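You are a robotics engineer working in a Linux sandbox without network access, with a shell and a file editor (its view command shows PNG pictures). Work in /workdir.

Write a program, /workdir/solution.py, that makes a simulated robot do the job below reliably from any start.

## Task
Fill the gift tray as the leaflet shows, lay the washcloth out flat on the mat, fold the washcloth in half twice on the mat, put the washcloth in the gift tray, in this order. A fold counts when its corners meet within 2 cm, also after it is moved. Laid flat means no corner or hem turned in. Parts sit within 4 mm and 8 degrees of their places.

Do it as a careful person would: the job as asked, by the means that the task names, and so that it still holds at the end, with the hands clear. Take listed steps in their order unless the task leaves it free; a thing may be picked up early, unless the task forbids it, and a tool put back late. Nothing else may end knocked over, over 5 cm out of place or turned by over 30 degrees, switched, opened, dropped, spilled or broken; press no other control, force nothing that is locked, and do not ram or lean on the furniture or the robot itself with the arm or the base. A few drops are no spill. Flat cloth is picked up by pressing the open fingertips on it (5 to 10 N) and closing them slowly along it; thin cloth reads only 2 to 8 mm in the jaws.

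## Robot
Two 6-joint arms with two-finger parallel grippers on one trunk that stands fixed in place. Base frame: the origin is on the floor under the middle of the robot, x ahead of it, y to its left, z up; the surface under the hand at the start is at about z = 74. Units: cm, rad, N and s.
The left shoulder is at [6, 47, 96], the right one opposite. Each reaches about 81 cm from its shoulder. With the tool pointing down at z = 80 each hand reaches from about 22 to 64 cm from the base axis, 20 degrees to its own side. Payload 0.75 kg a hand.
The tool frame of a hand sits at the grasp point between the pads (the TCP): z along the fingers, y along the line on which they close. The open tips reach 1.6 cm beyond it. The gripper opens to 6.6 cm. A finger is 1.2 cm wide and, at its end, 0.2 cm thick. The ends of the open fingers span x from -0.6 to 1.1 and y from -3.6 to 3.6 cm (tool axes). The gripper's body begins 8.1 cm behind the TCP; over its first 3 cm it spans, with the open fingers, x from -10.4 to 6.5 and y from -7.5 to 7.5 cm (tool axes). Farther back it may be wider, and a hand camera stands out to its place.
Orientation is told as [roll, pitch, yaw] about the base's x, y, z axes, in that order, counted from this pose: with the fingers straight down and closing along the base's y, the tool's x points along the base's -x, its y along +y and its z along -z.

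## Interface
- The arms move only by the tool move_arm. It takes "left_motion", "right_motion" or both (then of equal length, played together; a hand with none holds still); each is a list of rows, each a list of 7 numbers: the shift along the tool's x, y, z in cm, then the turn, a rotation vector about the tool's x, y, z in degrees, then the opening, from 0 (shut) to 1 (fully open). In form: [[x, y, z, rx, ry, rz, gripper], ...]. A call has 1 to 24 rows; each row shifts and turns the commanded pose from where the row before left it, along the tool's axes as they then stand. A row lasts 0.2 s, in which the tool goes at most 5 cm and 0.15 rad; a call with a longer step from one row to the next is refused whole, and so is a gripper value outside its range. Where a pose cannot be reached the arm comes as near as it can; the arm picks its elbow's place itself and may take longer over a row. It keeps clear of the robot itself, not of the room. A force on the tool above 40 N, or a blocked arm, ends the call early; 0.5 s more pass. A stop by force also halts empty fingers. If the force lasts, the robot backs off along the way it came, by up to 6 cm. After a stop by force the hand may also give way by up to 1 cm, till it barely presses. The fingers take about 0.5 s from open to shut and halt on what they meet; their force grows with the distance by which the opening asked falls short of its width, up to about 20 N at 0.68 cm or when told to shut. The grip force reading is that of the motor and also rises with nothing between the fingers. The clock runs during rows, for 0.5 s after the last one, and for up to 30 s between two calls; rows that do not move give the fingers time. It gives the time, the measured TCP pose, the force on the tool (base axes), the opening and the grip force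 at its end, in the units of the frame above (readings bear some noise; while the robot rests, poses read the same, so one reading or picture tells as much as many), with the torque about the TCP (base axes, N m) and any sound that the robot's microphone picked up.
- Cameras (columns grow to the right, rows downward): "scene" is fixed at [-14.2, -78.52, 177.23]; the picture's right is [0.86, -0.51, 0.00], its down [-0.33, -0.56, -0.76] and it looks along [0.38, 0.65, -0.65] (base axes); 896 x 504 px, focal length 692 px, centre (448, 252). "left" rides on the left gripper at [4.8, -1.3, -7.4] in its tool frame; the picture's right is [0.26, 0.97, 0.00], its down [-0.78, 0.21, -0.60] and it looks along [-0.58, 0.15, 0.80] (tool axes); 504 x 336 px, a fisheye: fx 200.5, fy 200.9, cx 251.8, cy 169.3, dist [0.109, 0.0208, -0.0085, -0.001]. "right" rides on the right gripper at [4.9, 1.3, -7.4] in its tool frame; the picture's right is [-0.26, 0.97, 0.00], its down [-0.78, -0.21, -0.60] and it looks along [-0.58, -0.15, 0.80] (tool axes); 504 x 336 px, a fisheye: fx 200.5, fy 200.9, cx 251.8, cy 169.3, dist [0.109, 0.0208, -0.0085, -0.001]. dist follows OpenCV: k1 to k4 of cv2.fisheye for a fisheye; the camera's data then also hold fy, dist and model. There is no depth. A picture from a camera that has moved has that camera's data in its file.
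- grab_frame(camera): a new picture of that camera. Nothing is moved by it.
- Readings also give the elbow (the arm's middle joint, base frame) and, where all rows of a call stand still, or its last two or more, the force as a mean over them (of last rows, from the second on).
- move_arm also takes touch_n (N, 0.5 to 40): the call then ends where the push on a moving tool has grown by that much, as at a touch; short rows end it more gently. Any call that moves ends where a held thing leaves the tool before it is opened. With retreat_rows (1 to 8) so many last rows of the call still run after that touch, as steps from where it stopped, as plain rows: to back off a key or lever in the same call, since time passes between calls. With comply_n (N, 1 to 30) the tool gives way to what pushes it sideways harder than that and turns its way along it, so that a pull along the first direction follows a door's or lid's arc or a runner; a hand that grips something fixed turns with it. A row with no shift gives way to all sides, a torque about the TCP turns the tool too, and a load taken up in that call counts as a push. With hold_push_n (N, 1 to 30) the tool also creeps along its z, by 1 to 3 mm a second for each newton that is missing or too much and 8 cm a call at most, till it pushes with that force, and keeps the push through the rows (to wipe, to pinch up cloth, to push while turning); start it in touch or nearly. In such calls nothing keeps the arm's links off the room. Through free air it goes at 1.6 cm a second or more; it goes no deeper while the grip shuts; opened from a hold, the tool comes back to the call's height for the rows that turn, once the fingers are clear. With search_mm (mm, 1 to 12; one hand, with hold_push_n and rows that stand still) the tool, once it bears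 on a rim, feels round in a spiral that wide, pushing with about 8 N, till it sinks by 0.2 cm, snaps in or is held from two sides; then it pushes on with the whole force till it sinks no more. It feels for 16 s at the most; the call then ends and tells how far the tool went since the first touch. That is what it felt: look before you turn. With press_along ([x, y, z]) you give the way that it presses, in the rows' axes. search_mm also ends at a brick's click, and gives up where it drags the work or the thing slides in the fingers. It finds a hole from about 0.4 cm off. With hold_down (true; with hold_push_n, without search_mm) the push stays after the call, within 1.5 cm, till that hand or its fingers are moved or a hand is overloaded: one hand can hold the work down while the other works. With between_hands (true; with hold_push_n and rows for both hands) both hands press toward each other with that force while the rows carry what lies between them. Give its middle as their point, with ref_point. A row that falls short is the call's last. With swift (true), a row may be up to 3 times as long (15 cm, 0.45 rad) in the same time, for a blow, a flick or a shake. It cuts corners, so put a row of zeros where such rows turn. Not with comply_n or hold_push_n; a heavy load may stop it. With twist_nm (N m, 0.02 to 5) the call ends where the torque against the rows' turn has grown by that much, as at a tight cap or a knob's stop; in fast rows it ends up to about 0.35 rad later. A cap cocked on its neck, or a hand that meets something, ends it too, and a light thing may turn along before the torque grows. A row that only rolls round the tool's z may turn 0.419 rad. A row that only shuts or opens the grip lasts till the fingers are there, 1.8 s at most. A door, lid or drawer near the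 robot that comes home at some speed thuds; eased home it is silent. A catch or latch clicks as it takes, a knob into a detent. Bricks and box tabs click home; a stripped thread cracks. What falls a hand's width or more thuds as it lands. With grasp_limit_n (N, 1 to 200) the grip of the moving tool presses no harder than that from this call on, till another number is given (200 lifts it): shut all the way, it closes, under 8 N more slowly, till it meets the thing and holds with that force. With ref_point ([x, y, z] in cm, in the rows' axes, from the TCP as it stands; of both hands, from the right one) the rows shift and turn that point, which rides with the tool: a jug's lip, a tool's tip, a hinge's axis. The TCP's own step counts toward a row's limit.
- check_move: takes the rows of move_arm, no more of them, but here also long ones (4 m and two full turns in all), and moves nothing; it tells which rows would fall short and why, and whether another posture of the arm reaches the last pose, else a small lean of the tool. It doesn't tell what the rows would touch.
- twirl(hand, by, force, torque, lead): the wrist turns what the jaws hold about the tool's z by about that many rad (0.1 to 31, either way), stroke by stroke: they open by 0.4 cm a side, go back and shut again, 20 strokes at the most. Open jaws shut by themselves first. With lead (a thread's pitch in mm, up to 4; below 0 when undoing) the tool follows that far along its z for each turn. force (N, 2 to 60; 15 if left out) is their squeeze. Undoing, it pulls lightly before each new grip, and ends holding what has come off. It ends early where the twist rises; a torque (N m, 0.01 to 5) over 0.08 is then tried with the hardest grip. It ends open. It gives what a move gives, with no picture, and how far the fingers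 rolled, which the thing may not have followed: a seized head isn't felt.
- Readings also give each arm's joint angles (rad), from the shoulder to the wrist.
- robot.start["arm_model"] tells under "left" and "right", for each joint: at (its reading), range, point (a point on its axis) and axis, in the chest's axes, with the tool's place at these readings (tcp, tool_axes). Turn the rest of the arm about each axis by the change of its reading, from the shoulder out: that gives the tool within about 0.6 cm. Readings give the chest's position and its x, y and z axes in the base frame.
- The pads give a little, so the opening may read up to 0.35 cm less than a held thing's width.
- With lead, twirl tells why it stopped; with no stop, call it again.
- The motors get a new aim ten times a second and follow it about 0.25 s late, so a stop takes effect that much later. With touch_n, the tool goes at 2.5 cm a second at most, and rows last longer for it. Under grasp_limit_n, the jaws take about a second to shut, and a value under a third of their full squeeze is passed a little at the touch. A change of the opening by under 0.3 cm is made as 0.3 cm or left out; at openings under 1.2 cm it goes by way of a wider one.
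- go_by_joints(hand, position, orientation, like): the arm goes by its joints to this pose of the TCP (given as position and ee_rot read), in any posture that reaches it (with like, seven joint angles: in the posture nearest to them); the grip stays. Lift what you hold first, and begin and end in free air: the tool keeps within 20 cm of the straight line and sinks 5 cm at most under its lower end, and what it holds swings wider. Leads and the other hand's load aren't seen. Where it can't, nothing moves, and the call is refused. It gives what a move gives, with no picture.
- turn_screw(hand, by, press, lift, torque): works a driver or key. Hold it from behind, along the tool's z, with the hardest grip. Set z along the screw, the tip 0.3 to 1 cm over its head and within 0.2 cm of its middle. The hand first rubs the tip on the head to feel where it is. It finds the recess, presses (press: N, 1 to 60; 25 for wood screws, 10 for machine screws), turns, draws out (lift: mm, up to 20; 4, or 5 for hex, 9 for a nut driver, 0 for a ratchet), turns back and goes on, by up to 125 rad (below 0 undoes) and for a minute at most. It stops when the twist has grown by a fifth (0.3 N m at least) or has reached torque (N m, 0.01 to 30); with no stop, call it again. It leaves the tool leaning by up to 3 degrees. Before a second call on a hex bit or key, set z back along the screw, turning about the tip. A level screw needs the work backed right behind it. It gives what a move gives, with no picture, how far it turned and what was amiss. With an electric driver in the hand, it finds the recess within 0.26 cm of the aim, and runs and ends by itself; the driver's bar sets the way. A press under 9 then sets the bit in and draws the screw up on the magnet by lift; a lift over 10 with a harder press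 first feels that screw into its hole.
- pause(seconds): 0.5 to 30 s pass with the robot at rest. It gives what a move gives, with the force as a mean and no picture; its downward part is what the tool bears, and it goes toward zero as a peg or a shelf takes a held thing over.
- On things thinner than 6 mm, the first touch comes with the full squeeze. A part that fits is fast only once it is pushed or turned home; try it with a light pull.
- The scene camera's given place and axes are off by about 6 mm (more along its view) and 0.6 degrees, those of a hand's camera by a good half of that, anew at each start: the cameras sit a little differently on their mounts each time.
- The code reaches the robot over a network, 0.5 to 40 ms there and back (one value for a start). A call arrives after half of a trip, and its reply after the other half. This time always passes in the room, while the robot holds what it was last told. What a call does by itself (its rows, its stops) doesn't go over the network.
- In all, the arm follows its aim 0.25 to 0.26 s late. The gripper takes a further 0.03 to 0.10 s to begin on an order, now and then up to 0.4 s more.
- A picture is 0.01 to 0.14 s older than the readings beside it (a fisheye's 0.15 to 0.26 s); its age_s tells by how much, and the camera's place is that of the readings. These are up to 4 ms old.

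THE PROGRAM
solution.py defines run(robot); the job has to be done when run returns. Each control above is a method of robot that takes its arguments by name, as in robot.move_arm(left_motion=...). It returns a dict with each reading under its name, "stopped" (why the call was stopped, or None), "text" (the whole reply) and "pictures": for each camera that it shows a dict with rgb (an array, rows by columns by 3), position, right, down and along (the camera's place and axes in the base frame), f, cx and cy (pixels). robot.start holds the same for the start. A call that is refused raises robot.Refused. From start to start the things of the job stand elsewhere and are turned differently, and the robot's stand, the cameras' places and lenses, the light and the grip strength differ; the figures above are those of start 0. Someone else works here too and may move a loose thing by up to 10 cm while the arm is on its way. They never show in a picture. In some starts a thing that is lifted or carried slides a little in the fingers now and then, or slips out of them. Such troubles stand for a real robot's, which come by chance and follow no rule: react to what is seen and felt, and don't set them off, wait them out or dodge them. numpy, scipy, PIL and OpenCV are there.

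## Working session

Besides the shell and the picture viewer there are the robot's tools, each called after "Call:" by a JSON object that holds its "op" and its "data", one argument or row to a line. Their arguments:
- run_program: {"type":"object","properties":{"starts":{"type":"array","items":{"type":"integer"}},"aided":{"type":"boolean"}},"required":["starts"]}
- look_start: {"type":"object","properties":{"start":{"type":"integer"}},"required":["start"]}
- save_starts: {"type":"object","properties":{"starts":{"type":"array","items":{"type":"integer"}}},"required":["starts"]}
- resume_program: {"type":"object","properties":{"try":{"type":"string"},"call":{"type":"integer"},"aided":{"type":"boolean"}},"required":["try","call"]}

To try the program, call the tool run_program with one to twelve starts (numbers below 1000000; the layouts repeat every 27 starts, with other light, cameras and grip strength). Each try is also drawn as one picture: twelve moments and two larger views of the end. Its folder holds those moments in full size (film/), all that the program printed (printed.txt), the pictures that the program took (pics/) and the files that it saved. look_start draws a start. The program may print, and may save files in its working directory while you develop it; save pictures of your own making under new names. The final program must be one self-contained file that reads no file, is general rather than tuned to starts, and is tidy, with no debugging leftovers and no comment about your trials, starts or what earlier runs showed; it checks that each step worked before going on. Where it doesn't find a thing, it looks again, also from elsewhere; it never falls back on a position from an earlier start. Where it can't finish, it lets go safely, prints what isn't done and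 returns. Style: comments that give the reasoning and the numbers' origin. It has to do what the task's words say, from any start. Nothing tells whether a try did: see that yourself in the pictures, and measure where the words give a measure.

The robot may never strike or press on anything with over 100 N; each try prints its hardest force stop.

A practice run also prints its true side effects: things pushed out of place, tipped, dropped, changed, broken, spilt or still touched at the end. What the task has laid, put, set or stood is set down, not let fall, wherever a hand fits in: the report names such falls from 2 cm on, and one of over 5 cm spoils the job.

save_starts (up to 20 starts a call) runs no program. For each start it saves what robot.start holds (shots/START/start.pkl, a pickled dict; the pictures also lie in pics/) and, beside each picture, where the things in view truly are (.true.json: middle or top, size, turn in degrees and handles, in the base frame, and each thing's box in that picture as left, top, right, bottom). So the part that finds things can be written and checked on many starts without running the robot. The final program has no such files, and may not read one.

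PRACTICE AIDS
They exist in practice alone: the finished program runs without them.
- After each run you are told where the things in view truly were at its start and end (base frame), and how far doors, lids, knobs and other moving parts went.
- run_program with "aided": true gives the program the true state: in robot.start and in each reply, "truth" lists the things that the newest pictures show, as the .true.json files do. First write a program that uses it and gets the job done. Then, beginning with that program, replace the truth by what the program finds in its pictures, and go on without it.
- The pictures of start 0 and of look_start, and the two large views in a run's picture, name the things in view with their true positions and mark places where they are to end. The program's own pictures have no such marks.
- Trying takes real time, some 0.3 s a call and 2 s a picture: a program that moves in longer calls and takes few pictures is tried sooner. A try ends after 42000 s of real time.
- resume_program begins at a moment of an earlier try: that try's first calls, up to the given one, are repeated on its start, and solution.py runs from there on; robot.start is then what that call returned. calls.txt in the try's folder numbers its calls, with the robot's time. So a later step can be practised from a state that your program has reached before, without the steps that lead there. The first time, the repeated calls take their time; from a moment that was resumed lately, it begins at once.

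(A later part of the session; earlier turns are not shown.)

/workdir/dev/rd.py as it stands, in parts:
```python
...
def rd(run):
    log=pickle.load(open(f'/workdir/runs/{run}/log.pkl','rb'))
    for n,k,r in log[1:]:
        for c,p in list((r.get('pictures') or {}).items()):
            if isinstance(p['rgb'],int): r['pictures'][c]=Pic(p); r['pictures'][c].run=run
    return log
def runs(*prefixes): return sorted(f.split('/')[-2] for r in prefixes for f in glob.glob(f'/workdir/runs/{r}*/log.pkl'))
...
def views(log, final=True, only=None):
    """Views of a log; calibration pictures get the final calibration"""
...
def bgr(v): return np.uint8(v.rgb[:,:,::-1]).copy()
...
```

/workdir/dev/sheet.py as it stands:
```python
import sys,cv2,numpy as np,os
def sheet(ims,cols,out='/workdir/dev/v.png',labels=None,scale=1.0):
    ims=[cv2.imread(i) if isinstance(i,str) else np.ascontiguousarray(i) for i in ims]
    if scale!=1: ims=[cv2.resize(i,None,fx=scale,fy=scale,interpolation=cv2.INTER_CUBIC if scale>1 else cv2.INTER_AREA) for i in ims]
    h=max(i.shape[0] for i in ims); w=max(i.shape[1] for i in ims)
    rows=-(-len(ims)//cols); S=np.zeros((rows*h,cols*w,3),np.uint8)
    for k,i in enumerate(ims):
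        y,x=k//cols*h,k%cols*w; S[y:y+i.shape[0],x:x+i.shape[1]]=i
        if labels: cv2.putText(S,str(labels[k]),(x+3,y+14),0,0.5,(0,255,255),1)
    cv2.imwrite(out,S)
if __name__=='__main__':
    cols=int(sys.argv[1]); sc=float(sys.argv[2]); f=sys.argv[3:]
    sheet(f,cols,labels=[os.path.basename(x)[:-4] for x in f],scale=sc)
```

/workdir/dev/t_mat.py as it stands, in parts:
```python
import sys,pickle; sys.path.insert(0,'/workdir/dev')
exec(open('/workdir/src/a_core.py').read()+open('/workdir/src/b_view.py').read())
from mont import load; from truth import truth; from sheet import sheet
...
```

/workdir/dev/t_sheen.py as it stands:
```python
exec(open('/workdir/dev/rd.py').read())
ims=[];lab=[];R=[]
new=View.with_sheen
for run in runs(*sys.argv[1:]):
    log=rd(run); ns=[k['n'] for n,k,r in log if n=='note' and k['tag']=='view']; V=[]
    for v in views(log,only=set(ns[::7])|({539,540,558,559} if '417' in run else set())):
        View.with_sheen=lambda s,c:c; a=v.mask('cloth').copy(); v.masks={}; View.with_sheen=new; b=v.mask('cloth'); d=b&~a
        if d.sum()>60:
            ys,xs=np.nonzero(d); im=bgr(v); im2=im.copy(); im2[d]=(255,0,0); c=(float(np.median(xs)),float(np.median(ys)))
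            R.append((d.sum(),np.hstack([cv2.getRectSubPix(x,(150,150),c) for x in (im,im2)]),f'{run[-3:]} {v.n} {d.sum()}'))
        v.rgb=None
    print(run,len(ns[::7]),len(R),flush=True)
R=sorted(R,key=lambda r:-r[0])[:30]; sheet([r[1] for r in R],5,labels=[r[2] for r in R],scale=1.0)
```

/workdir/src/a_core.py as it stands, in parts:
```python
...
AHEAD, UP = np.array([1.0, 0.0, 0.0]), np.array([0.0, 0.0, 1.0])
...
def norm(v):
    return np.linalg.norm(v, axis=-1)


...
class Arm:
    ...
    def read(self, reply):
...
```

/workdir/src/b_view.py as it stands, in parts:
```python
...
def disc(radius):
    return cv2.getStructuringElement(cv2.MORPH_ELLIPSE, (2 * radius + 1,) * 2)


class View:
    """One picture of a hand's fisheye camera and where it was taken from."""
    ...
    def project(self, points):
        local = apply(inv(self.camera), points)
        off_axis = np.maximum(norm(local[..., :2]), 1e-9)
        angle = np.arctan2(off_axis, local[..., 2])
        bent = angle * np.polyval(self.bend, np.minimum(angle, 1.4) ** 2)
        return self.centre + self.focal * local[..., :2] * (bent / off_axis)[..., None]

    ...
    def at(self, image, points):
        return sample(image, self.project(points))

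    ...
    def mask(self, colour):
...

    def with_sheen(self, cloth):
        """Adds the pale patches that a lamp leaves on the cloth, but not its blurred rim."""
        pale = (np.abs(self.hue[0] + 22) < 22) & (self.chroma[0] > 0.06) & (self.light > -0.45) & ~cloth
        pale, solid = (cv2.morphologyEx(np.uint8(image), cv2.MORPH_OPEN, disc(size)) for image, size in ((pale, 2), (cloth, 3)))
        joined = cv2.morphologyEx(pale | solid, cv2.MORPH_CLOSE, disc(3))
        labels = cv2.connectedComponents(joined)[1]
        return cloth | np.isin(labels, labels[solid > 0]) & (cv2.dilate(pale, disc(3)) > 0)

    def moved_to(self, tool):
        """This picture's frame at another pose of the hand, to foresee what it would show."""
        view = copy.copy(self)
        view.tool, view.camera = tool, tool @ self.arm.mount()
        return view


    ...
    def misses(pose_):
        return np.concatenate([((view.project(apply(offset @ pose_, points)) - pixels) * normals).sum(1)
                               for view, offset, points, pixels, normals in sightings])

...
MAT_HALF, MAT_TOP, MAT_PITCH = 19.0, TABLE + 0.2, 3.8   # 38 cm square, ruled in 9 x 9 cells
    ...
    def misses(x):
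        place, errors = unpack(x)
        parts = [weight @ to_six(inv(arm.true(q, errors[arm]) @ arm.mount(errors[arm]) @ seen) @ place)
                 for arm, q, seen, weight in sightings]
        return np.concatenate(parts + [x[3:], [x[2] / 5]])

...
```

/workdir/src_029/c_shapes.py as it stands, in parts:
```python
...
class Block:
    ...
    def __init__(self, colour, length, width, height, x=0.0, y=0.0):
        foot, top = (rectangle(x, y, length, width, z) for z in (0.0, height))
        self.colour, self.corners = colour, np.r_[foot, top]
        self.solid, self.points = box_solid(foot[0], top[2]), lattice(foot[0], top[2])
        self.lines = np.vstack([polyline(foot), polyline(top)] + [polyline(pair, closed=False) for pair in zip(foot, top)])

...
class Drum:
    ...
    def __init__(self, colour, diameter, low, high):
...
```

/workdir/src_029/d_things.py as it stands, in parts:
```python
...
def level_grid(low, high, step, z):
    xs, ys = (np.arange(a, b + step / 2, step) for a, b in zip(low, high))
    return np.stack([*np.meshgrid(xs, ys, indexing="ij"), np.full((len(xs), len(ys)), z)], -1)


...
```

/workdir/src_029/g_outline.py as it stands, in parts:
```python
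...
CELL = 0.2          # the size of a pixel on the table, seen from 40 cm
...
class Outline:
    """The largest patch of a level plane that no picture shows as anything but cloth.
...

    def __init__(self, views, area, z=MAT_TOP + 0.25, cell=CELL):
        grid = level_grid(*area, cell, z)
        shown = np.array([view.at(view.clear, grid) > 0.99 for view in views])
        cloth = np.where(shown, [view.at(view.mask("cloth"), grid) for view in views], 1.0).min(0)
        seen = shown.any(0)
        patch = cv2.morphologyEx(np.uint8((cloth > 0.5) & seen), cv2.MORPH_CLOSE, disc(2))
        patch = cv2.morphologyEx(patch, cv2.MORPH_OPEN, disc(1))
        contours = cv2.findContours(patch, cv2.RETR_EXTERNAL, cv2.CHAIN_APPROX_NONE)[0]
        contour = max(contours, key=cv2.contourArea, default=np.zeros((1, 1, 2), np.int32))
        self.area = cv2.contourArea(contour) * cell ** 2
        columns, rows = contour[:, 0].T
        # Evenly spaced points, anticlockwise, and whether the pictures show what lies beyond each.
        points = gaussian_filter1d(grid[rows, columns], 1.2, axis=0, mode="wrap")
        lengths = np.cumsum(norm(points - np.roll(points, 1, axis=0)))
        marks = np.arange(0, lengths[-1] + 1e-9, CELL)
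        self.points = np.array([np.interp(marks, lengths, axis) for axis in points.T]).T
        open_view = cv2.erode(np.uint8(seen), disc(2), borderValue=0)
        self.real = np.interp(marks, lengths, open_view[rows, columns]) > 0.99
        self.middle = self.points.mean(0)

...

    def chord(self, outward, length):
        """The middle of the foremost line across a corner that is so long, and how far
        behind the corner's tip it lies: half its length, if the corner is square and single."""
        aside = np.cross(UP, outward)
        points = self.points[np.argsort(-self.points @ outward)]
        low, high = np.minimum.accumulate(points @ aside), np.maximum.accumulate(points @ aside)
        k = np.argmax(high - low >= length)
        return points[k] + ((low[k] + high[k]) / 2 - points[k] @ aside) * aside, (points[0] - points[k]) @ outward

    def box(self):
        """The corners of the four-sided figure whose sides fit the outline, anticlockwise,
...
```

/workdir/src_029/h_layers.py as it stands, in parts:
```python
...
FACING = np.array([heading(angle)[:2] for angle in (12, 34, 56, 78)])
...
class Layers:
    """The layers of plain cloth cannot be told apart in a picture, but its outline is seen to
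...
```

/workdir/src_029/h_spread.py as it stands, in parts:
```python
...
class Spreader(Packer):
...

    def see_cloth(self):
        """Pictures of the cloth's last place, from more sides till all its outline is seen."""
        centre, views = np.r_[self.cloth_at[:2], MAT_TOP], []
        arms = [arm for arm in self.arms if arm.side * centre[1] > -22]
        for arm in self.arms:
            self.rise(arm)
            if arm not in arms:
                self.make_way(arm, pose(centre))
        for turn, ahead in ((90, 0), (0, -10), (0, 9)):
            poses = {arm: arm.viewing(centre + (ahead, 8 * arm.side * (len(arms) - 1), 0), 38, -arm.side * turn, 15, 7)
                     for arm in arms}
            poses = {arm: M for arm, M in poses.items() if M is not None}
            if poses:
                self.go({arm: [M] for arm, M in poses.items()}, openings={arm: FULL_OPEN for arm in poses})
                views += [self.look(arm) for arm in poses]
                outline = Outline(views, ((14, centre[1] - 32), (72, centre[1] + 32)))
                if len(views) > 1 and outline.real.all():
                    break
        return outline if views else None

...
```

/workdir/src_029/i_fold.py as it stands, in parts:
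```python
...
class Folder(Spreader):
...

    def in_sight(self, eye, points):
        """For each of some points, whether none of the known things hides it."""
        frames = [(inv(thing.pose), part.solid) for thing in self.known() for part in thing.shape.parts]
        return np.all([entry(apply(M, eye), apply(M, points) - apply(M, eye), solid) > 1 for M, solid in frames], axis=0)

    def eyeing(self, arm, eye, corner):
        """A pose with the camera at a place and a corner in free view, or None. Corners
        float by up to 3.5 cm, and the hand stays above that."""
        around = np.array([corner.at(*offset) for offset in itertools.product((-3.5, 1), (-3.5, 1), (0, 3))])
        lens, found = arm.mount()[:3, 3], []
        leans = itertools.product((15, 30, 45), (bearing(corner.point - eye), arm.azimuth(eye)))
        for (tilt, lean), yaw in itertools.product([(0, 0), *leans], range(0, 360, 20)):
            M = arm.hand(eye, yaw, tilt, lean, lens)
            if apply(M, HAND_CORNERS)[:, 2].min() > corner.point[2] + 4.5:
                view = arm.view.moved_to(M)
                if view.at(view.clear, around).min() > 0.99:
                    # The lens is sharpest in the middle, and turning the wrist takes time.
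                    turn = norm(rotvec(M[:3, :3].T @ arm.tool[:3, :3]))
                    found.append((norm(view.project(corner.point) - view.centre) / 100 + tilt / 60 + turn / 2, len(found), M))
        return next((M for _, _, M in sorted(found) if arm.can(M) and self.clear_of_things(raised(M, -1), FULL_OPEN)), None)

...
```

View /workdir/dev/v.png

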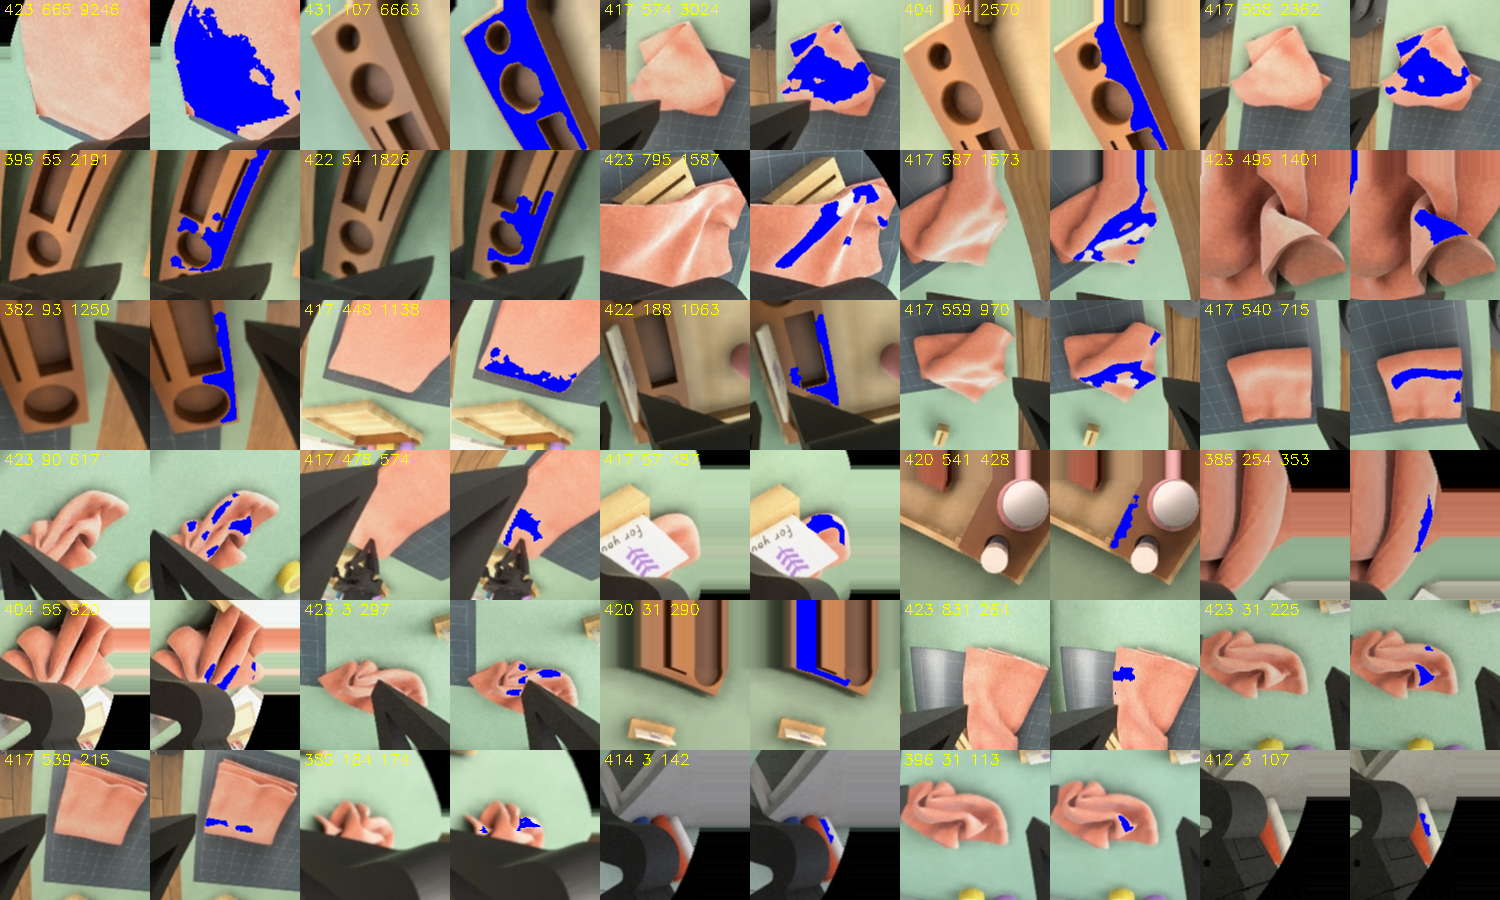

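```bash
cd /workdir; python3 - <<'E'
exec(open('/workdir/dev/rd.py').read())
new=View.with_sheen
for run,ns in (('029_start423',(665,795,495,90,831)),('029_start417',(574,448,476,587)),('029_start431',(107,)),('028_start404',(104,)),('028_start395',(55,)),('029_start422',(54,188)),('028_start382',(93,)),('029_start420',(541,31))):
    for v in views(rd(run),only=ns):
        View.with_sheen=lambda s,c:c; a=v.mask('cloth').copy(); v.masks={}; View.with_sheen=new; sel=v.mask('cloth')&~a
        print(run[-3:],v.n,sel.sum(),'hue',np.percentile(v.hue[0][sel],(5,50,95)).round(),'chroma',np.percentile(v.chroma[0][sel],(5,50,95)),'light',np.percentile(v.light[sel],(5,50,95)),'rgb',np.median(v.smooth[sel],0).round())
E
```

```text
423 90 617 hue [-41. -30. -18.] chroma [0.07 0.2  0.24] light [-0.13 -0.08  0.05] rgb [235. 191. 166.]
423 495 1401 hue [-38. -30. -16.] chroma [0.1  0.17 0.23] light [-0.2  -0.12 -0.05] rgb [218. 184. 161.]
423 665 9246 hue [-28. -24. -21.] chroma [0.15 0.2  0.24] light [-0.18 -0.14 -0.1 ] rgb [232. 194. 171.]
423 795 1587 hue [-26. -21. -11.] chroma [0.07 0.16 0.23] light [-0.14 -0.07  0.02] rgb [243. 210. 190.]
423 831 264 hue [-33. -30. -24.] chroma [0.18 0.22 0.24] light [-0.12 -0.05 -0.02] rgb [246. 198. 169.]
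417 448 1138 hue [-30. -26. -22.] chroma [0.16 0.22 0.24] light [-0.3  -0.18 -0.15] rgb [245. 189. 161.]
417 574 3024 hue [-41. -34. -29.] chroma [0.13 0.18 0.23] light [-0.23 -0.17 -0.11] rgb [234. 191. 161.]
417 587 1573 hue [-31. -26. -17.] chroma [0.06 0.15 0.23] light [-0.16 -0.08  0.01] rgb [223. 190. 168.]
431 107 6663 hue [-43. -40. -36.] chroma [0.31 0.37 0.42] light [-0.45 -0.31 -0.22] rgb [181. 139. 109.]
404 104 2570 hue [-43. -40. -37.] chroma [0.32 0.35 0.39] light [-0.42 -0.37 -0.33] rgb [216. 152. 108.]
395 55 2191 hue [-44. -40. -36.] chroma [0.33 0.4  0.49] light [-0.44 -0.35 -0.2 ] rgb [188. 127.  87.]
422 54 1826 hue [-43. -39. -35.] chroma [0.35 0.39 0.44] light [-0.57 -0.34 -0.27] rgb [170. 129.  96.]
422 188 1063 hue [-42. -36. -34.] chroma [0.32 0.36 0.42] light [-0.67 -0.38 -0.31] rgb [139. 105.  79.]
382 93 1250 hue [-42. -38. -35.] chroma [0.34 0.44 0.49] light [-0.48 -0.4  -0.35] rgb [152. 100.  67.]
420 31 290 hue [-43. -40. -38.] chroma [0.36 0.43 0.47] light [-0.5  -0.39 -0.36] rgb [180. 120.  83.]
420 541 428 hue [-42. -37. -33.] chroma [0.37 0.41 0.47] light [-0.45 -0.43 -0.38] rgb [147.  95.  67.]
```

```bash
cd /workdir; python3 - <<'E'
p='/workdir/src/b_view.py'; s=open(p).read()
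a=s.index('    def with_sheen'); b=s.index('    def moved_to')
s=s[:a]+'''    def with_sheen(self, cloth):
        """Adds the pale patches that a lamp leaves on the cloth, and the white streaks between them.
        Their chroma lies between that of paper and that of walnut. The cloth's blurred rim is left out."""
        pale = (np.abs(self.hue[0] + 24) < 22) & (np.abs(self.chroma[0] - 0.19) < 0.09) & (self.light > -0.35) & ~cloth
        pale, solid = (cv2.morphologyEx(np.uint8(image), cv2.MORPH_OPEN, disc(size)) for image, size in ((pale, 1), (cloth, 3)))
        joined = cv2.morphologyEx(pale | solid, cv2.MORPH_CLOSE, disc(7)) & (cloth | (self.light > -0.35) & ~self.mask("table"))
        labels = cv2.connectedComponents(joined)[1]
        return cloth | np.isin(labels, labels[(solid & joined) > 0]) & (cv2.dilate(pale, disc(7)) > 0)

'''+s[b:]
open(p,'w').write(s)
E
sed -i 's/ns\[::7\]/ns[3::5]/g; s/{539,540,558,559}/{540,558,559,587}/' dev/t_sheen.py; time python3 dev/t_sheen.py 029 028 | tail -1
```

```text
029_start431 29 64
real	1m0.473s
user	0m59.310s
sys	0m1.723s
```

View /workdir/dev/v.png

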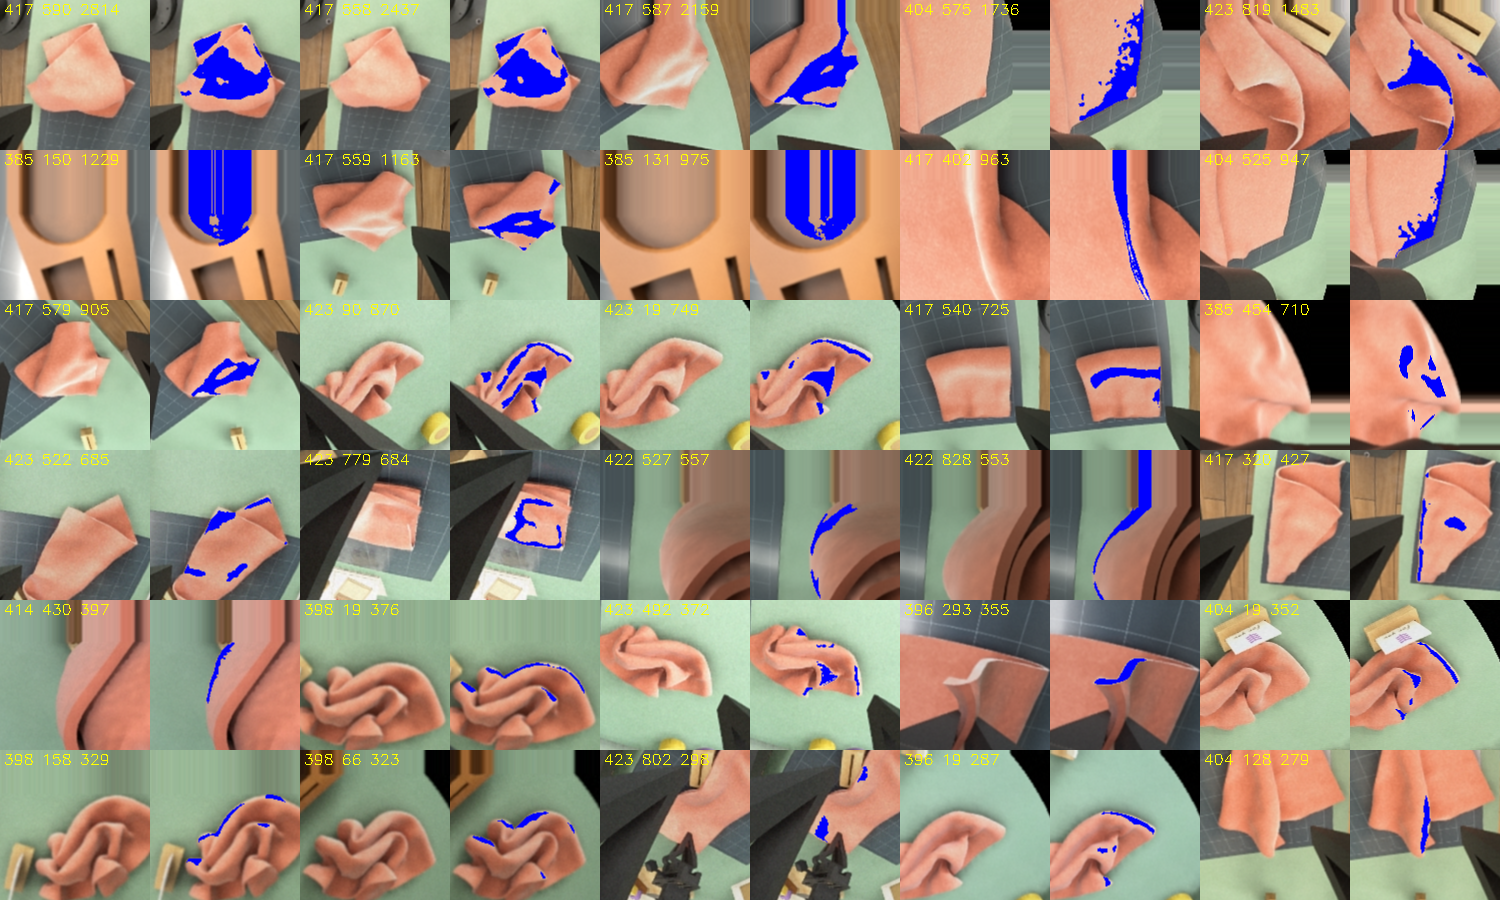

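```bash
cd /workdir; grep -n "TRAY_FLOOR\b" src/c_shapes.py src/d_things.py | head -3; python3 - <<'E'
p='/workdir/src/g_outline.py'; s=open(p).read()
s=s.replace('''    def __init__(self, views, area, z=MAT_TOP + 0.25, cell=CELL):
        grid = level_grid(*area, cell, z)
        shown = np.array([view.at(view.clear, grid) > 0.99 for view in views])
        cloth = np.where(shown, [view.at(view.mask("cloth"), grid) for view in views], 1.0).min(0)
        seen = shown.any(0)
''','''    def __init__(self, views, area, z=MAT_TOP + 0.25, cell=CELL, in_sight=None):
        grid = level_grid(*area, cell, z)
        shown = np.array([view.at(view.clear, grid) > 0.99 for view in views])
        cloths = np.array([view.at(view.mask("cloth"), grid) for view in views])
        if in_sight:   # a thing that stands in the way tells nothing of what lies behind it
            for view, own, disputed in zip(views, shown, shown & (cloths < 0.5) & (cloths.max(0) > 0.5)):
                own[disputed] = in_sight(view.eye, grid[disputed] + 0.4 * UP)
        cloth, seen = np.where(shown, cloths, 1.0).min(0), shown.any(0)
''')
a=s.index('    def chord'); b=s.index('    def box')
s=s[:a]+s[b:]
open(p,'w').write(s)
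p='/workdir/src/i_fold.py'; s=open(p).read()
a=s.index('    def in_sight'); b=s.index('    def eyeing'); fn=s[a:b]; s=s[:a]+s[b:]
open(p,'w').write(s)
p='/workdir/src/h_spread.py'; s=open(p).read()
s=s.replace('    def see_cloth(self):',fn+'    def see_cloth(self):')
s=s.replace("outline = Outline(views, ((14, centre[1] - 32), (72, centre[1] + 32)))","outline = Outline(views, ((14, centre[1] - 32), (72, centre[1] + 32)), in_sight=self.in_sight)")
open(p,'w').write(s)
E
cat > dev/t_flat.py <<'E'
exec(open('/workdir/dev/rd.py').read())
R=[]
for run in runs(*sys.argv[1:]):
    log=rd(run)
    for n,k,r in log:
        if n=='note' and k['tag']=='outline':
            C,op=k['truth']; D=np.sort(cdist(C[:,:2],C[:,:2])[np.triu_indices(4,1)])
            if op<0.9 or D[0]<24: continue
            V=views(log,only=set(range(k['first']+1,k['n']+1))); y=C[:,1].mean(); o=Outline(V,((14,y-32),(72,y+32))); c,stray=o.box(); sides=norm(c-np.roll(c,1,axis=0))
            inward=cdist(c[:,:2],C[:,:2]).min(1)
            R.append((o.area,f"{run[1:3]+run[-3:]} t{k['time']:.0f} open {op:.2f} area {o.area:.0f} stray {stray:.2f} min side {sides.min():.1f} true {D[0]:.1f} corner off {inward.max():.1f} h {(C[:,2].max()-74.2):.1f}"))
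for a,t in sorted(R): print(t)
E
time python3 dev/t_flat.py 029 028
```

```text
src/c_shapes.py:76:TRAY_FLOOR, TRAY_RIM, INSERT_TOP, POCKET_DEPTH = 0.5, 2.4, 3.0, 1.6
src/c_shapes.py:77:TRAY = Shape("tray", [Block("any wood", 21.2, 27.6, TRAY_FLOOR)]
src/c_shapes.py:91:BAY = pose((0, 10.2, TRAY_FLOOR))
28404 t566 open 0.90 area 772 stray 0.68 min side 26.4 true 25.0 corner off 1.2 h 1.9
28404 t780 open 0.92 area 774 stray 0.63 min side 26.3 true 25.0 corner off 1.3 h 1.8
28404 t890 open 0.90 area 775 stray 0.74 min side 26.1 true 25.0 corner off 1.5 h 1.8
28404 t449 open 0.90 area 775 stray 0.51 min side 26.4 true 25.7 corner off 0.4 h 0.9
28404 t945 open 0.90 area 776 stray 0.71 min side 26.4 true 25.4 corner off 1.4 h 1.6
28404 t664 open 0.91 area 778 stray 0.64 min side 26.3 true 25.2 corner off 1.3 h 1.7
28396 t905 open 0.90 area 787 stray 0.71 min side 26.4 true 25.9 corner off 1.4 h 1.8
28396 t356 open 0.92 area 788 stray 0.69 min side 27.0 true 25.8 corner off 0.7 h 0.9
28387 t860 open 0.90 area 789 stray 0.68 min side 26.8 true 24.9 corner off 1.4 h 1.6
28395 t712 open 0.90 area 789 stray 0.68 min side 26.8 true 25.1 corner off 1.3 h 1.5
28387 t649 open 0.91 area 789 stray 0.68 min side 26.7 true 24.6 corner off 1.6 h 1.6
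28393 t649 open 0.91 area 789 stray 0.61 min side 26.5 true 25.2 corner off 1.2 h 1.7
28398 t586 open 0.91 area 790 stray 0.71 min side 26.8 true 25.5 corner off 1.1 h 1.3
28395 t460 open 0.90 area 790 stray 0.68 min side 27.0 true 25.7 corner off 1.0 h 0.7
28395 t651 open 0.90 area 790 stray 0.60 min side 27.1 true 25.0 corner off 1.7 h 1.7
28387 t303 open 0.90 area 790 stray 0.70 min side 27.1 true 25.1 corner off 1.4 h 1.5
28395 t924 open 0.91 area 795 stray 0.69 min side 27.1 true 25.6 corner off 1.2 h 1.6
28387 t536 open 0.92 area 796 stray 0.67 min side 27.1 true 25.0 corner off 1.7 h 1.8
28398 t932 open 0.92 area 796 stray 0.91 min side 26.9 true 25.1 corner off 1.7 h 1.6
28398 t527 open 0.91 area 796 stray 0.67 min side 26.9 true 25.6 corner off 1.1 h 1.2
28387 t424 open 0.92 area 796 stray 0.86 min side 27.0 true 25.2 corner off 1.9 h 1.8
28395 t528 open 0.91 area 797 stray 0.83 min side 26.9 true 25.3 corner off 1.9 h 1.7
29422 t991 open 0.92 area 797 stray 1.52 min side 27.1 true 25.1 corner off 2.2 h 0.3
28387 t745 open 0.92 area 800 stray 0.85 min side 27.1 true 24.8 corner off 1.7 h 1.8
28395 t590 open 0.91 area 800 stray 0.71 min side 27.2 true 25.5 corner off 1.3 h 1.4
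28395 t403 open 0.91 area 800 stray 0.62 min side 27.2 true 25.3 corner off 1.7 h 1.8
28387 t480 open 0.91 area 801 stray 0.89 min side 27.1 true 25.1 corner off 2.1 h 1.8
28387 t915 open 0.91 area 801 stray 1.15 min side 27.4 true 24.7 corner off 2.5 h 1.8
28396 t836 open 0.93 area 801 stray 1.10 min side 27.1 true 25.9 corner off 1.9 h 2.1
28385 t689 open 0.92 area 805 stray 0.93 min side 25.8 true 25.1 corner off 0.9 h 0.8
28398 t875 open 0.92 area 805 stray 0.77 min side 27.1 true 25.6 corner off 1.2 h 1.3
29425 t783 open 0.95 area 806 stray 0.96 min side 27.2 true 27.3 corner off 1.5 h 3.1
28395 t344 open 0.91 area 808 stray 0.62 min side 27.2 true 26.1 corner off 0.9 h 0.9
29423 t1018 open 0.97 area 809 stray 1.02 min side 28.1 true 27.9 corner off 1.4 h 1.2
28398 t815 open 0.92 area 809 stray 0.79 min side 27.1 true 25.9 corner off 1.5 h 1.5
29423 t859 open 0.98 area 810 stray 1.83 min side 27.4 true 28.6 corner off 1.8 h 1.6
29423 t934 open 0.98 area 813 stray 2.10 min side 27.9 true 28.1 corner off 1.5 h 1.7
28390 t474 open 0.94 area 814 stray 0.84 min side 26.9 true 25.5 corner off 1.0 h 1.1
29423 t975 open 1.00 area 815 stray 2.08 min side 27.7 true 27.8 corner off 1.8 h 1.8
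28387 t800 open 0.94 area 819 stray 0.87 min side 26.7 true 24.6 corner off 2.0 h 1.8
28387 t366 open 0.94 area 820 stray 0.70 min side 27.4 true 26.3 corner off 1.6 h 1.5
28395 t867 open 0.94 area 821 stray 1.16 min side 26.8 true 25.2 corner off 1.4 h 1.6
28390 t775 open 0.95 area 824 stray 0.76 min side 27.9 true 26.4 corner off 1.0 h 0.9
28387 t593 open 0.95 area 835 stray 0.85 min side 28.3 true 26.6 corner off 1.8 h 1.7
28404 t214 open 0.99 area 840 stray 0.57 min side 28.3 true 28.8 corner off 0.5 h 0.8
29423 t1054 open 0.98 area 844 stray 0.60 min side 28.5 true 28.2 corner off 0.8 h 1.8
28404 t874 open 1.00 area 847 stray 0.44 min side 28.9 true 28.5 corner off 0.3 h 1.8
29417 t579 open 1.00 area 849 stray 0.48 min side 28.8 true 28.9 corner off 0.6 h 1.3
28404 t547 open 1.00 area 849 stray 0.54 min side 28.8 true 28.7 corner off 0.3 h 1.9
28404 t702 open 1.00 area 850 stray 0.53 min side 28.9 true 28.5 corner off 0.7 h 1.6
28385 t866 open 0.99 area 850 stray 2.81 min side 28.9 true 25.1 corner off 4.1 h 1.2
28404 t255 open 0.98 area 852 stray 0.45 min side 29.0 true 28.3 corner off 0.7 h 1.7
28404 t487 open 1.00 area 852 stray 0.59 min side 28.8 true 28.6 corner off 0.7 h 1.5
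28404 t817 open 1.00 area 854 stray 0.55 min side 28.9 true 28.7 corner off 0.6 h 1.8
28404 t928 open 1.00 area 854 stray 0.51 min side 29.0 true 28.8 corner off 0.6 h 1.6
28404 t430 open 1.00 area 855 stray 0.51 min side 28.9 true 29.1 corner off 0.4 h 0.9
28404 t602 open 1.00 area 855 stray 0.48 min side 29.0 true 28.4 corner off 0.7 h 1.7
28404 t762 open 1.00 area 855 stray 0.52 min side 29.1 true 28.6 corner off 0.7 h 1.8
28404 t642 open 1.00 area 856 stray 0.50 min side 29.0 true 28.4 corner off 0.6 h 1.7
29425 t973 open 0.98 area 857 stray 0.87 min side 28.5 true 28.4 corner off 1.0 h 1.0
29420 t934 open 0.99 area 857 stray 0.65 min side 28.2 true 28.1 corner off 0.7 h 1.5
28396 t878 open 0.99 area 858 stray 0.65 min side 28.6 true 28.0 corner off 1.2 h 1.8
29423 t896 open 0.98 area 858 stray 0.44 min side 28.2 true 28.2 corner off 0.7 h 1.3
28393 t353 open 0.98 area 858 stray 0.61 min side 28.4 true 28.3 corner off 0.6 h 0.8
29422 t528 open 1.00 area 859 stray 0.72 min side 28.8 true 27.9 corner off 1.4 h 1.2
29420 t894 open 0.99 area 860 stray 0.66 min side 29.0 true 28.4 corner off 0.7 h 1.4
29414 t828 open 0.99 area 861 stray 2.87 min side 29.1 true 24.9 corner off 5.6 h 1.1
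28385 t671 open 0.99 area 862 stray 0.67 min side 28.6 true 28.9 corner off 0.4 h 0.9
28390 t756 open 1.00 area 862 stray 0.80 min side 29.2 true 28.7 corner off 1.0 h 1.0
29425 t938 open 0.98 area 863 stray 0.57 min side 28.1 true 27.9 corner off 1.3 h 1.7
28396 t396 open 0.99 area 863 stray 0.54 min side 28.7 true 28.6 corner off 0.6 h 1.1
28396 t943 open 1.00 area 865 stray 0.58 min side 29.2 true 28.6 corner off 0.8 h 1.6
28395 t750 open 0.98 area 866 stray 0.65 min side 28.9 true 28.2 corner off 1.7 h 1.8
28385 t502 open 1.00 area 868 stray 0.67 min side 29.3 true 28.1 corner off 1.0 h 1.7
29414 t973 open 1.00 area 868 stray 0.65 min side 29.2 true 28.4 corner off 1.0 h 0.7
28385 t728 open 1.00 area 869 stray 0.49 min side 29.1 true 29.1 corner off 0.4 h 0.8
29425 t904 open 0.99 area 869 stray 0.62 min side 28.1 true 28.2 corner off 0.7 h 1.0
28396 t576 open 1.00 area 870 stray 0.52 min side 29.4 true 28.5 corner off 1.0 h 1.7
29431 t857 open 1.00 area 870 stray 0.44 min side 29.4 true 28.9 corner off 0.7 h 1.3
29414 t810 open 0.99 area 871 stray 2.59 min side 29.4 true 24.9 corner off 5.9 h 1.1
29422 t569 open 1.00 area 872 stray 0.52 min side 29.4 true 28.8 corner off 0.5 h 1.2
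29431 t1122 open 1.00 area 873 stray 0.56 min side 29.1 true 28.3 corner off 1.2 h 1.6
28387 t953 open 1.00 area 874 stray 0.76 min side 29.5 true 27.9 corner off 2.0 h 1.9
28390 t812 open 1.00 area 874 stray 0.48 min side 29.4 true 28.6 corner off 1.1 h 1.8
28385 t908 open 1.00 area 874 stray 0.40 min side 29.3 true 29.0 corner off 0.6 h 1.1
28387 t340 open 1.00 area 875 stray 0.59 min side 29.4 true 28.5 corner off 1.3 h 1.6
28387 t519 open 1.00 area 875 stray 0.59 min side 29.3 true 28.3 corner off 1.4 h 1.8
29409 t575 open 1.00 area 876 stray 0.44 min side 29.3 true 28.8 corner off 1.0 h 1.6
28387 t897 open 1.00 area 876 stray 0.89 min side 29.5 true 27.7 corner off 2.3 h 1.8
28396 t330 open 1.00 area 876 stray 0.61 min side 29.4 true 29.0 corner off 0.5 h 1.3
28395 t849 open 1.00 area 876 stray 0.68 min side 29.6 true 28.1 corner off 1.5 h 1.7
28395 t807 open 0.99 area 877 stray 1.03 min side 29.5 true 27.8 corner off 2.1 h 1.8
28395 t690 open 1.00 area 877 stray 0.59 min side 29.6 true 28.3 corner off 1.3 h 1.5
29414 t1220 open 1.00 area 877 stray 0.37 min side 29.5 true 28.5 corner off 1.0 h 1.5
28395 t385 open 1.00 area 877 stray 0.61 min side 29.6 true 28.2 corner off 1.5 h 1.9
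28395 t906 open 1.00 area 877 stray 0.49 min side 29.3 true 28.8 corner off 1.0 h 1.7
28387 t407 open 0.99 area 878 stray 0.59 min side 29.4 true 28.0 corner off 1.8 h 1.9
28395 t568 open 1.00 area 878 stray 0.78 min side 29.5 true 28.6 corner off 1.3 h 1.4
28390 t281 open 1.00 area 878 stray 0.55 min side 29.5 true 28.3 corner off 1.1 h 1.9
28390 t515 open 1.00 area 878 stray 0.44 min side 29.4 true 28.6 corner off 1.0 h 1.8
29414 t1010 open 1.00 area 879 stray 0.46 min side 29.3 true 28.8 corner off 0.8 h 1.5
28395 t629 open 1.00 area 879 stray 0.60 min side 29.4 true 28.4 corner off 1.3 h 1.7
28387 t463 open 1.00 area 879 stray 0.57 min side 29.4 true 28.1 corner off 1.6 h 1.8
28387 t686 open 1.00 area 879 stray 0.99 min side 29.3 true 27.7 corner off 2.4 h 1.8
29420 t483 open 1.00 area 879 stray 0.42 min side 29.4 true 28.7 corner off 1.2 h 1.8
28382 t350 open 1.00 area 879 stray 0.67 min side 29.6 true 28.6 corner off 0.8 h 1.6
28395 t502 open 1.00 area 880 stray 0.65 min side 29.4 true 28.5 corner off 1.1 h 1.7
29420 t974 open 1.00 area 880 stray 0.45 min side 29.6 true 28.4 corner off 1.1 h 2.1
29412 t935 open 1.00 area 880 stray 0.60 min side 29.4 true 28.6 corner off 1.1 h 1.5
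29409 t618 open 1.00 area 880 stray 0.51 min side 29.6 true 28.9 corner off 0.6 h 0.8
28390 t451 open 1.00 area 880 stray 0.47 min side 29.5 true 28.7 corner off 0.7 h 1.1
28393 t862 open 1.00 area 880 stray 0.58 min side 29.6 true 28.5 corner off 1.3 h 1.6
28393 t392 open 1.00 area 880 stray 0.46 min side 29.5 true 28.6 corner off 1.0 h 1.5
28393 t631 open 1.00 area 881 stray 0.41 min side 29.3 true 28.8 corner off 0.9 h 1.7
28393 t510 open 1.00 area 881 stray 0.37 min side 29.5 true 28.7 corner off 0.9 h 1.5
28393 t567 open 1.00 area 881 stray 0.53 min side 29.4 true 28.8 corner off 1.0 h 1.5
29414 t448 open 1.00 area 881 stray 0.38 min side 29.6 true 28.9 corner off 0.7 h 1.5
28395 t964 open 1.00 area 881 stray 0.50 min side 29.6 true 28.8 corner off 0.8 h 1.7
29431 t478 open 1.00 area 881 stray 0.43 min side 29.6 true 28.6 corner off 1.0 h 1.8
28387 t631 open 1.00 area 882 stray 0.52 min side 29.5 true 28.5 corner off 1.3 h 1.6
29409 t963 open 1.00 area 882 stray 0.40 min side 29.5 true 29.1 corner off 0.8 h 1.3
28393 t747 open 1.00 area 882 stray 0.55 min side 29.4 true 28.6 corner off 1.3 h 1.7
28395 t322 open 1.00 area 882 stray 0.56 min side 29.3 true 28.9 corner off 0.7 h 1.0
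28387 t782 open 1.00 area 882 stray 0.63 min side 29.6 true 28.4 corner off 1.8 h 1.8
28387 t573 open 1.00 area 882 stray 0.44 min side 29.4 true 28.5 corner off 1.4 h 1.7
28393 t804 open 1.00 area 883 stray 0.34 min side 29.6 true 28.8 corner off 0.9 h 1.8
28398 t914 open 1.00 area 883 stray 0.63 min side 29.6 true 28.3 corner off 1.2 h 1.6
28393 t448 open 1.00 area 883 stray 0.48 min side 29.4 true 28.9 corner off 1.0 h 1.6
28382 t665 open 1.00 area 883 stray 0.36 min side 29.5 true 28.7 corner off 0.8 h 1.6
28382 t841 open 1.00 area 884 stray 0.55 min side 29.5 true 28.3 corner off 1.2 h 1.7
29422 t1032 open 1.00 area 884 stray 0.40 min side 29.6 true 28.7 corner off 0.9 h 1.5
29414 t867 open 1.00 area 884 stray 0.41 min side 29.6 true 28.8 corner off 0.8 h 1.5
28395 t441 open 1.00 area 884 stray 0.56 min side 29.7 true 29.0 corner off 0.5 h 0.7
28393 t918 open 1.00 area 884 stray 0.59 min side 29.5 true 28.4 corner off 1.2 h 1.6
28387 t285 open 1.00 area 885 stray 0.46 min side 29.6 true 28.8 corner off 0.9 h 1.5
28387 t838 open 1.00 area 885 stray 0.48 min side 29.6 true 28.7 corner off 1.2 h 1.6
28398 t853 open 1.00 area 885 stray 0.44 min side 29.5 true 28.8 corner off 0.8 h 1.2
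28398 t334 open 1.00 area 886 stray 0.51 min side 29.7 true 28.7 corner off 0.7 h 0.9
28387 t726 open 1.00 area 886 stray 0.61 min side 29.5 true 28.6 corner off 1.4 h 1.8
28393 t688 open 1.00 area 887 stray 0.70 min side 29.6 true 28.8 corner off 0.9 h 1.5
28398 t625 open 1.00 area 888 stray 0.55 min side 29.5 true 28.8 corner off 0.8 h 1.1
28398 t565 open 1.00 area 889 stray 0.58 min side 29.6 true 28.7 corner off 0.8 h 1.3
28398 t509 open 1.00 area 891 stray 0.55 min side 29.7 true 28.9 corner off 0.7 h 1.1
28398 t793 open 1.00 area 891 stray 0.53 min side 29.8 true 28.9 corner off 0.8 h 1.5
real	0m48.560s
user	0m47.963s
sys	0m1.109s
```

```bash
cd /workdir; cat > dev/t_sh.py <<'E'
"""The common shift of an inspection's sights against the true corners, and what is left"""
exec(open('/workdir/dev/rd.py').read())
def f(v): return '('+','.join(f'{x:5.2f}' for x in v)+')'
P=np.linalg.pinv(FACING); T={}
for run in runs(*sys.argv[1:]):
    for n,k,r in rd(run):
        if n=='note' and k['tag']=='state' and k['name']=='inspect':
            C=k['C'][k['order']][{0:[0,3],1:[1,2]}.get(k['stage'],[1,2,3,0])]; L=(C-k['point'])@k['axes']
            if cdist(L[:,:2],L[:,:2]).max()>3.7: continue
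            M=np.array([Layers.misses(L[None],s)[0] for s in k['sights']]); sh=P@M.mean(0); res=np.sqrt(((M-FACING@sh)**2).mean(1))
            T.setdefault(k['stage'],[]).append((sh,P@M[0],res,[s[0] for s in k['sights']],(M-FACING@sh).mean(1)))
            if k['stage']>1: print(run[-3:],k['stage'],f(sh),'top view',f(P@M[0]),'res',f((M-FACING@sh).mean(1)),'rms',f(res))
for st,v in sorted(T.items()):
    a=np.array([x[0] for x in v]); b=np.array([x[1] for x in v]); print(st,len(v),'shift',f(a.mean(0)),f(a.std(0)),'top',f(b.mean(0)),f(b.std(0)),'rms',np.median(np.concatenate([x[2] for x in v])).round(2))
E
python3 dev/t_sh.py 029
```

```text
409 2 ( 0.07,-0.03) top view (-0.02,-0.01) res (-0.05,-0.01, 0.14,-0.03,-0.04) rms ( 0.07, 0.12, 0.15, 0.04, 0.08)
409 3 ( 1.72, 0.61) top view ( 0.05, 0.04) res (-1.45,-0.41, 1.85) rms ( 1.49, 0.45, 1.90)
412 2 ( 0.12, 0.16) top view ( 0.01, 0.02) res (-0.16, 0.10, 0.16,-0.05,-0.04) rms ( 0.17, 0.15, 0.22, 0.12, 0.14)
412 3 ( 0.78, 0.08) top view (-0.17, 0.01) res (-0.65, 0.21, 1.77,-0.64,-0.68) rms ( 0.70, 0.31, 1.84, 0.69, 0.72)
414 3 ( 0.10, 0.11) top view ( 0.04,-0.05) res (-0.15, 0.19, 0.49,-0.30,-0.20) rms ( 0.15, 0.23, 0.52, 0.30, 0.21)
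420 2 ( 0.28,-0.07) top view (-0.03,-0.05) res (-0.19, 0.26,-0.07,-0.09, 0.11) rms ( 0.21, 0.27, 0.29, 0.12, 0.11)
420 3 ( 0.65, 0.21) top view ( 0.06, 0.05) res (-0.48, 1.71,-0.62,-0.61) rms ( 0.50, 1.75, 0.63, 0.62)
422 2 ( 0.10, 0.01) top view (-0.10,-0.07) res (-0.18, 0.22, 0.06,-0.14, 0.05) rms ( 0.19, 0.23, 0.09, 0.14, 0.13)
422 2 ( 0.07,-0.01) top view (-0.11,-0.09) res (-0.16,-0.03, 0.15, 0.05, 0.01) rms ( 0.18, 0.08, 0.15, 0.06, 0.06)
422 3 (-0.43, 1.13) top view (-0.04,-0.16) res (-0.58,-0.06, 2.30,-0.74,-0.87) rms ( 0.76, 0.33, 2.75, 0.89, 1.02)
431 2 ( 0.07, 0.08) top view ( 0.00,-0.13) res (-0.17, 0.09, 0.37,-0.14,-0.13) rms ( 0.19, 0.12, 0.39, 0.17, 0.15)
431 3 (-0.80, 1.47) top view ( 0.34, 0.08) res (-0.16,-0.25, 0.44) rms ( 0.75, 0.65, 1.41)
0 7 shift (-0.17,-0.02) ( 0.14, 0.19) top (-0.17,-0.05) ( 0.25, 0.15) rms 0.15
1 10 shift (-0.12, 0.35) ( 0.14, 0.52) top (-0.12, 0.21) ( 0.22, 0.63) rms 0.13
2 6 shift ( 0.12, 0.02) ( 0.08, 0.07) top (-0.04,-0.06) ( 0.05, 0.05) rms 0.14
3 6 shift ( 0.34, 0.60) ( 0.83, 0.53) top ( 0.05,-0.00) ( 0.15, 0.08) rms 0.69
```

```bash
cd /workdir; cat > dev/t_in.py <<'E'
"""Pictures of the inspections at a stage, rectified on the floor, with the true corners' shadows"""
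exec(open('/workdir/dev/rd.py').read())
ims=[];lab=[]; stage=int(sys.argv[1])
for run in runs(*sys.argv[2:]):
    log=rd(run)
    for n,k,r in log:
        if n=='note' and k['tag']=='state' and k['name']=='inspect' and k['stage']==stage and len(ims)<30:
            C=k['C'][k['order']][[1,2,3,0]]; V=views(log,only=set(range(k['first']+1,k['n']+1)))
            for v in V[:5]:
                im=bgr(v); 
                for c,col in zip(v.project(C),((255,0,0),(0,255,0),(0,255,255),(255,0,255))): cv2.circle(im,tuple(np.int32(c.round())),1,col,-1)
                m=np.uint8(v.mask('cloth')); im[(m>0)&(cv2.erode(m,disc(1))==0)]=(255,255,255)
                u=v.project(C.mean(0)); ims.append(cv2.resize(cv2.getRectSubPix(im,(110,90),tuple(map(float,u))),None,fx=2.5,fy=2.5,interpolation=cv2.INTER_CUBIC)); lab.append(f"{run[-3:]} {((v.eye-k['point'])@k['axes']).round()}")
            while len(ims)%5: ims.append(ims[0]*0); lab.append('')
sheet(ims,5,labels=lab,scale=1.0)
E
python3 dev/t_in.py 3 029_start409 029_start412 029_start420 029_start422 029_start431
```

```text
(no output)
```

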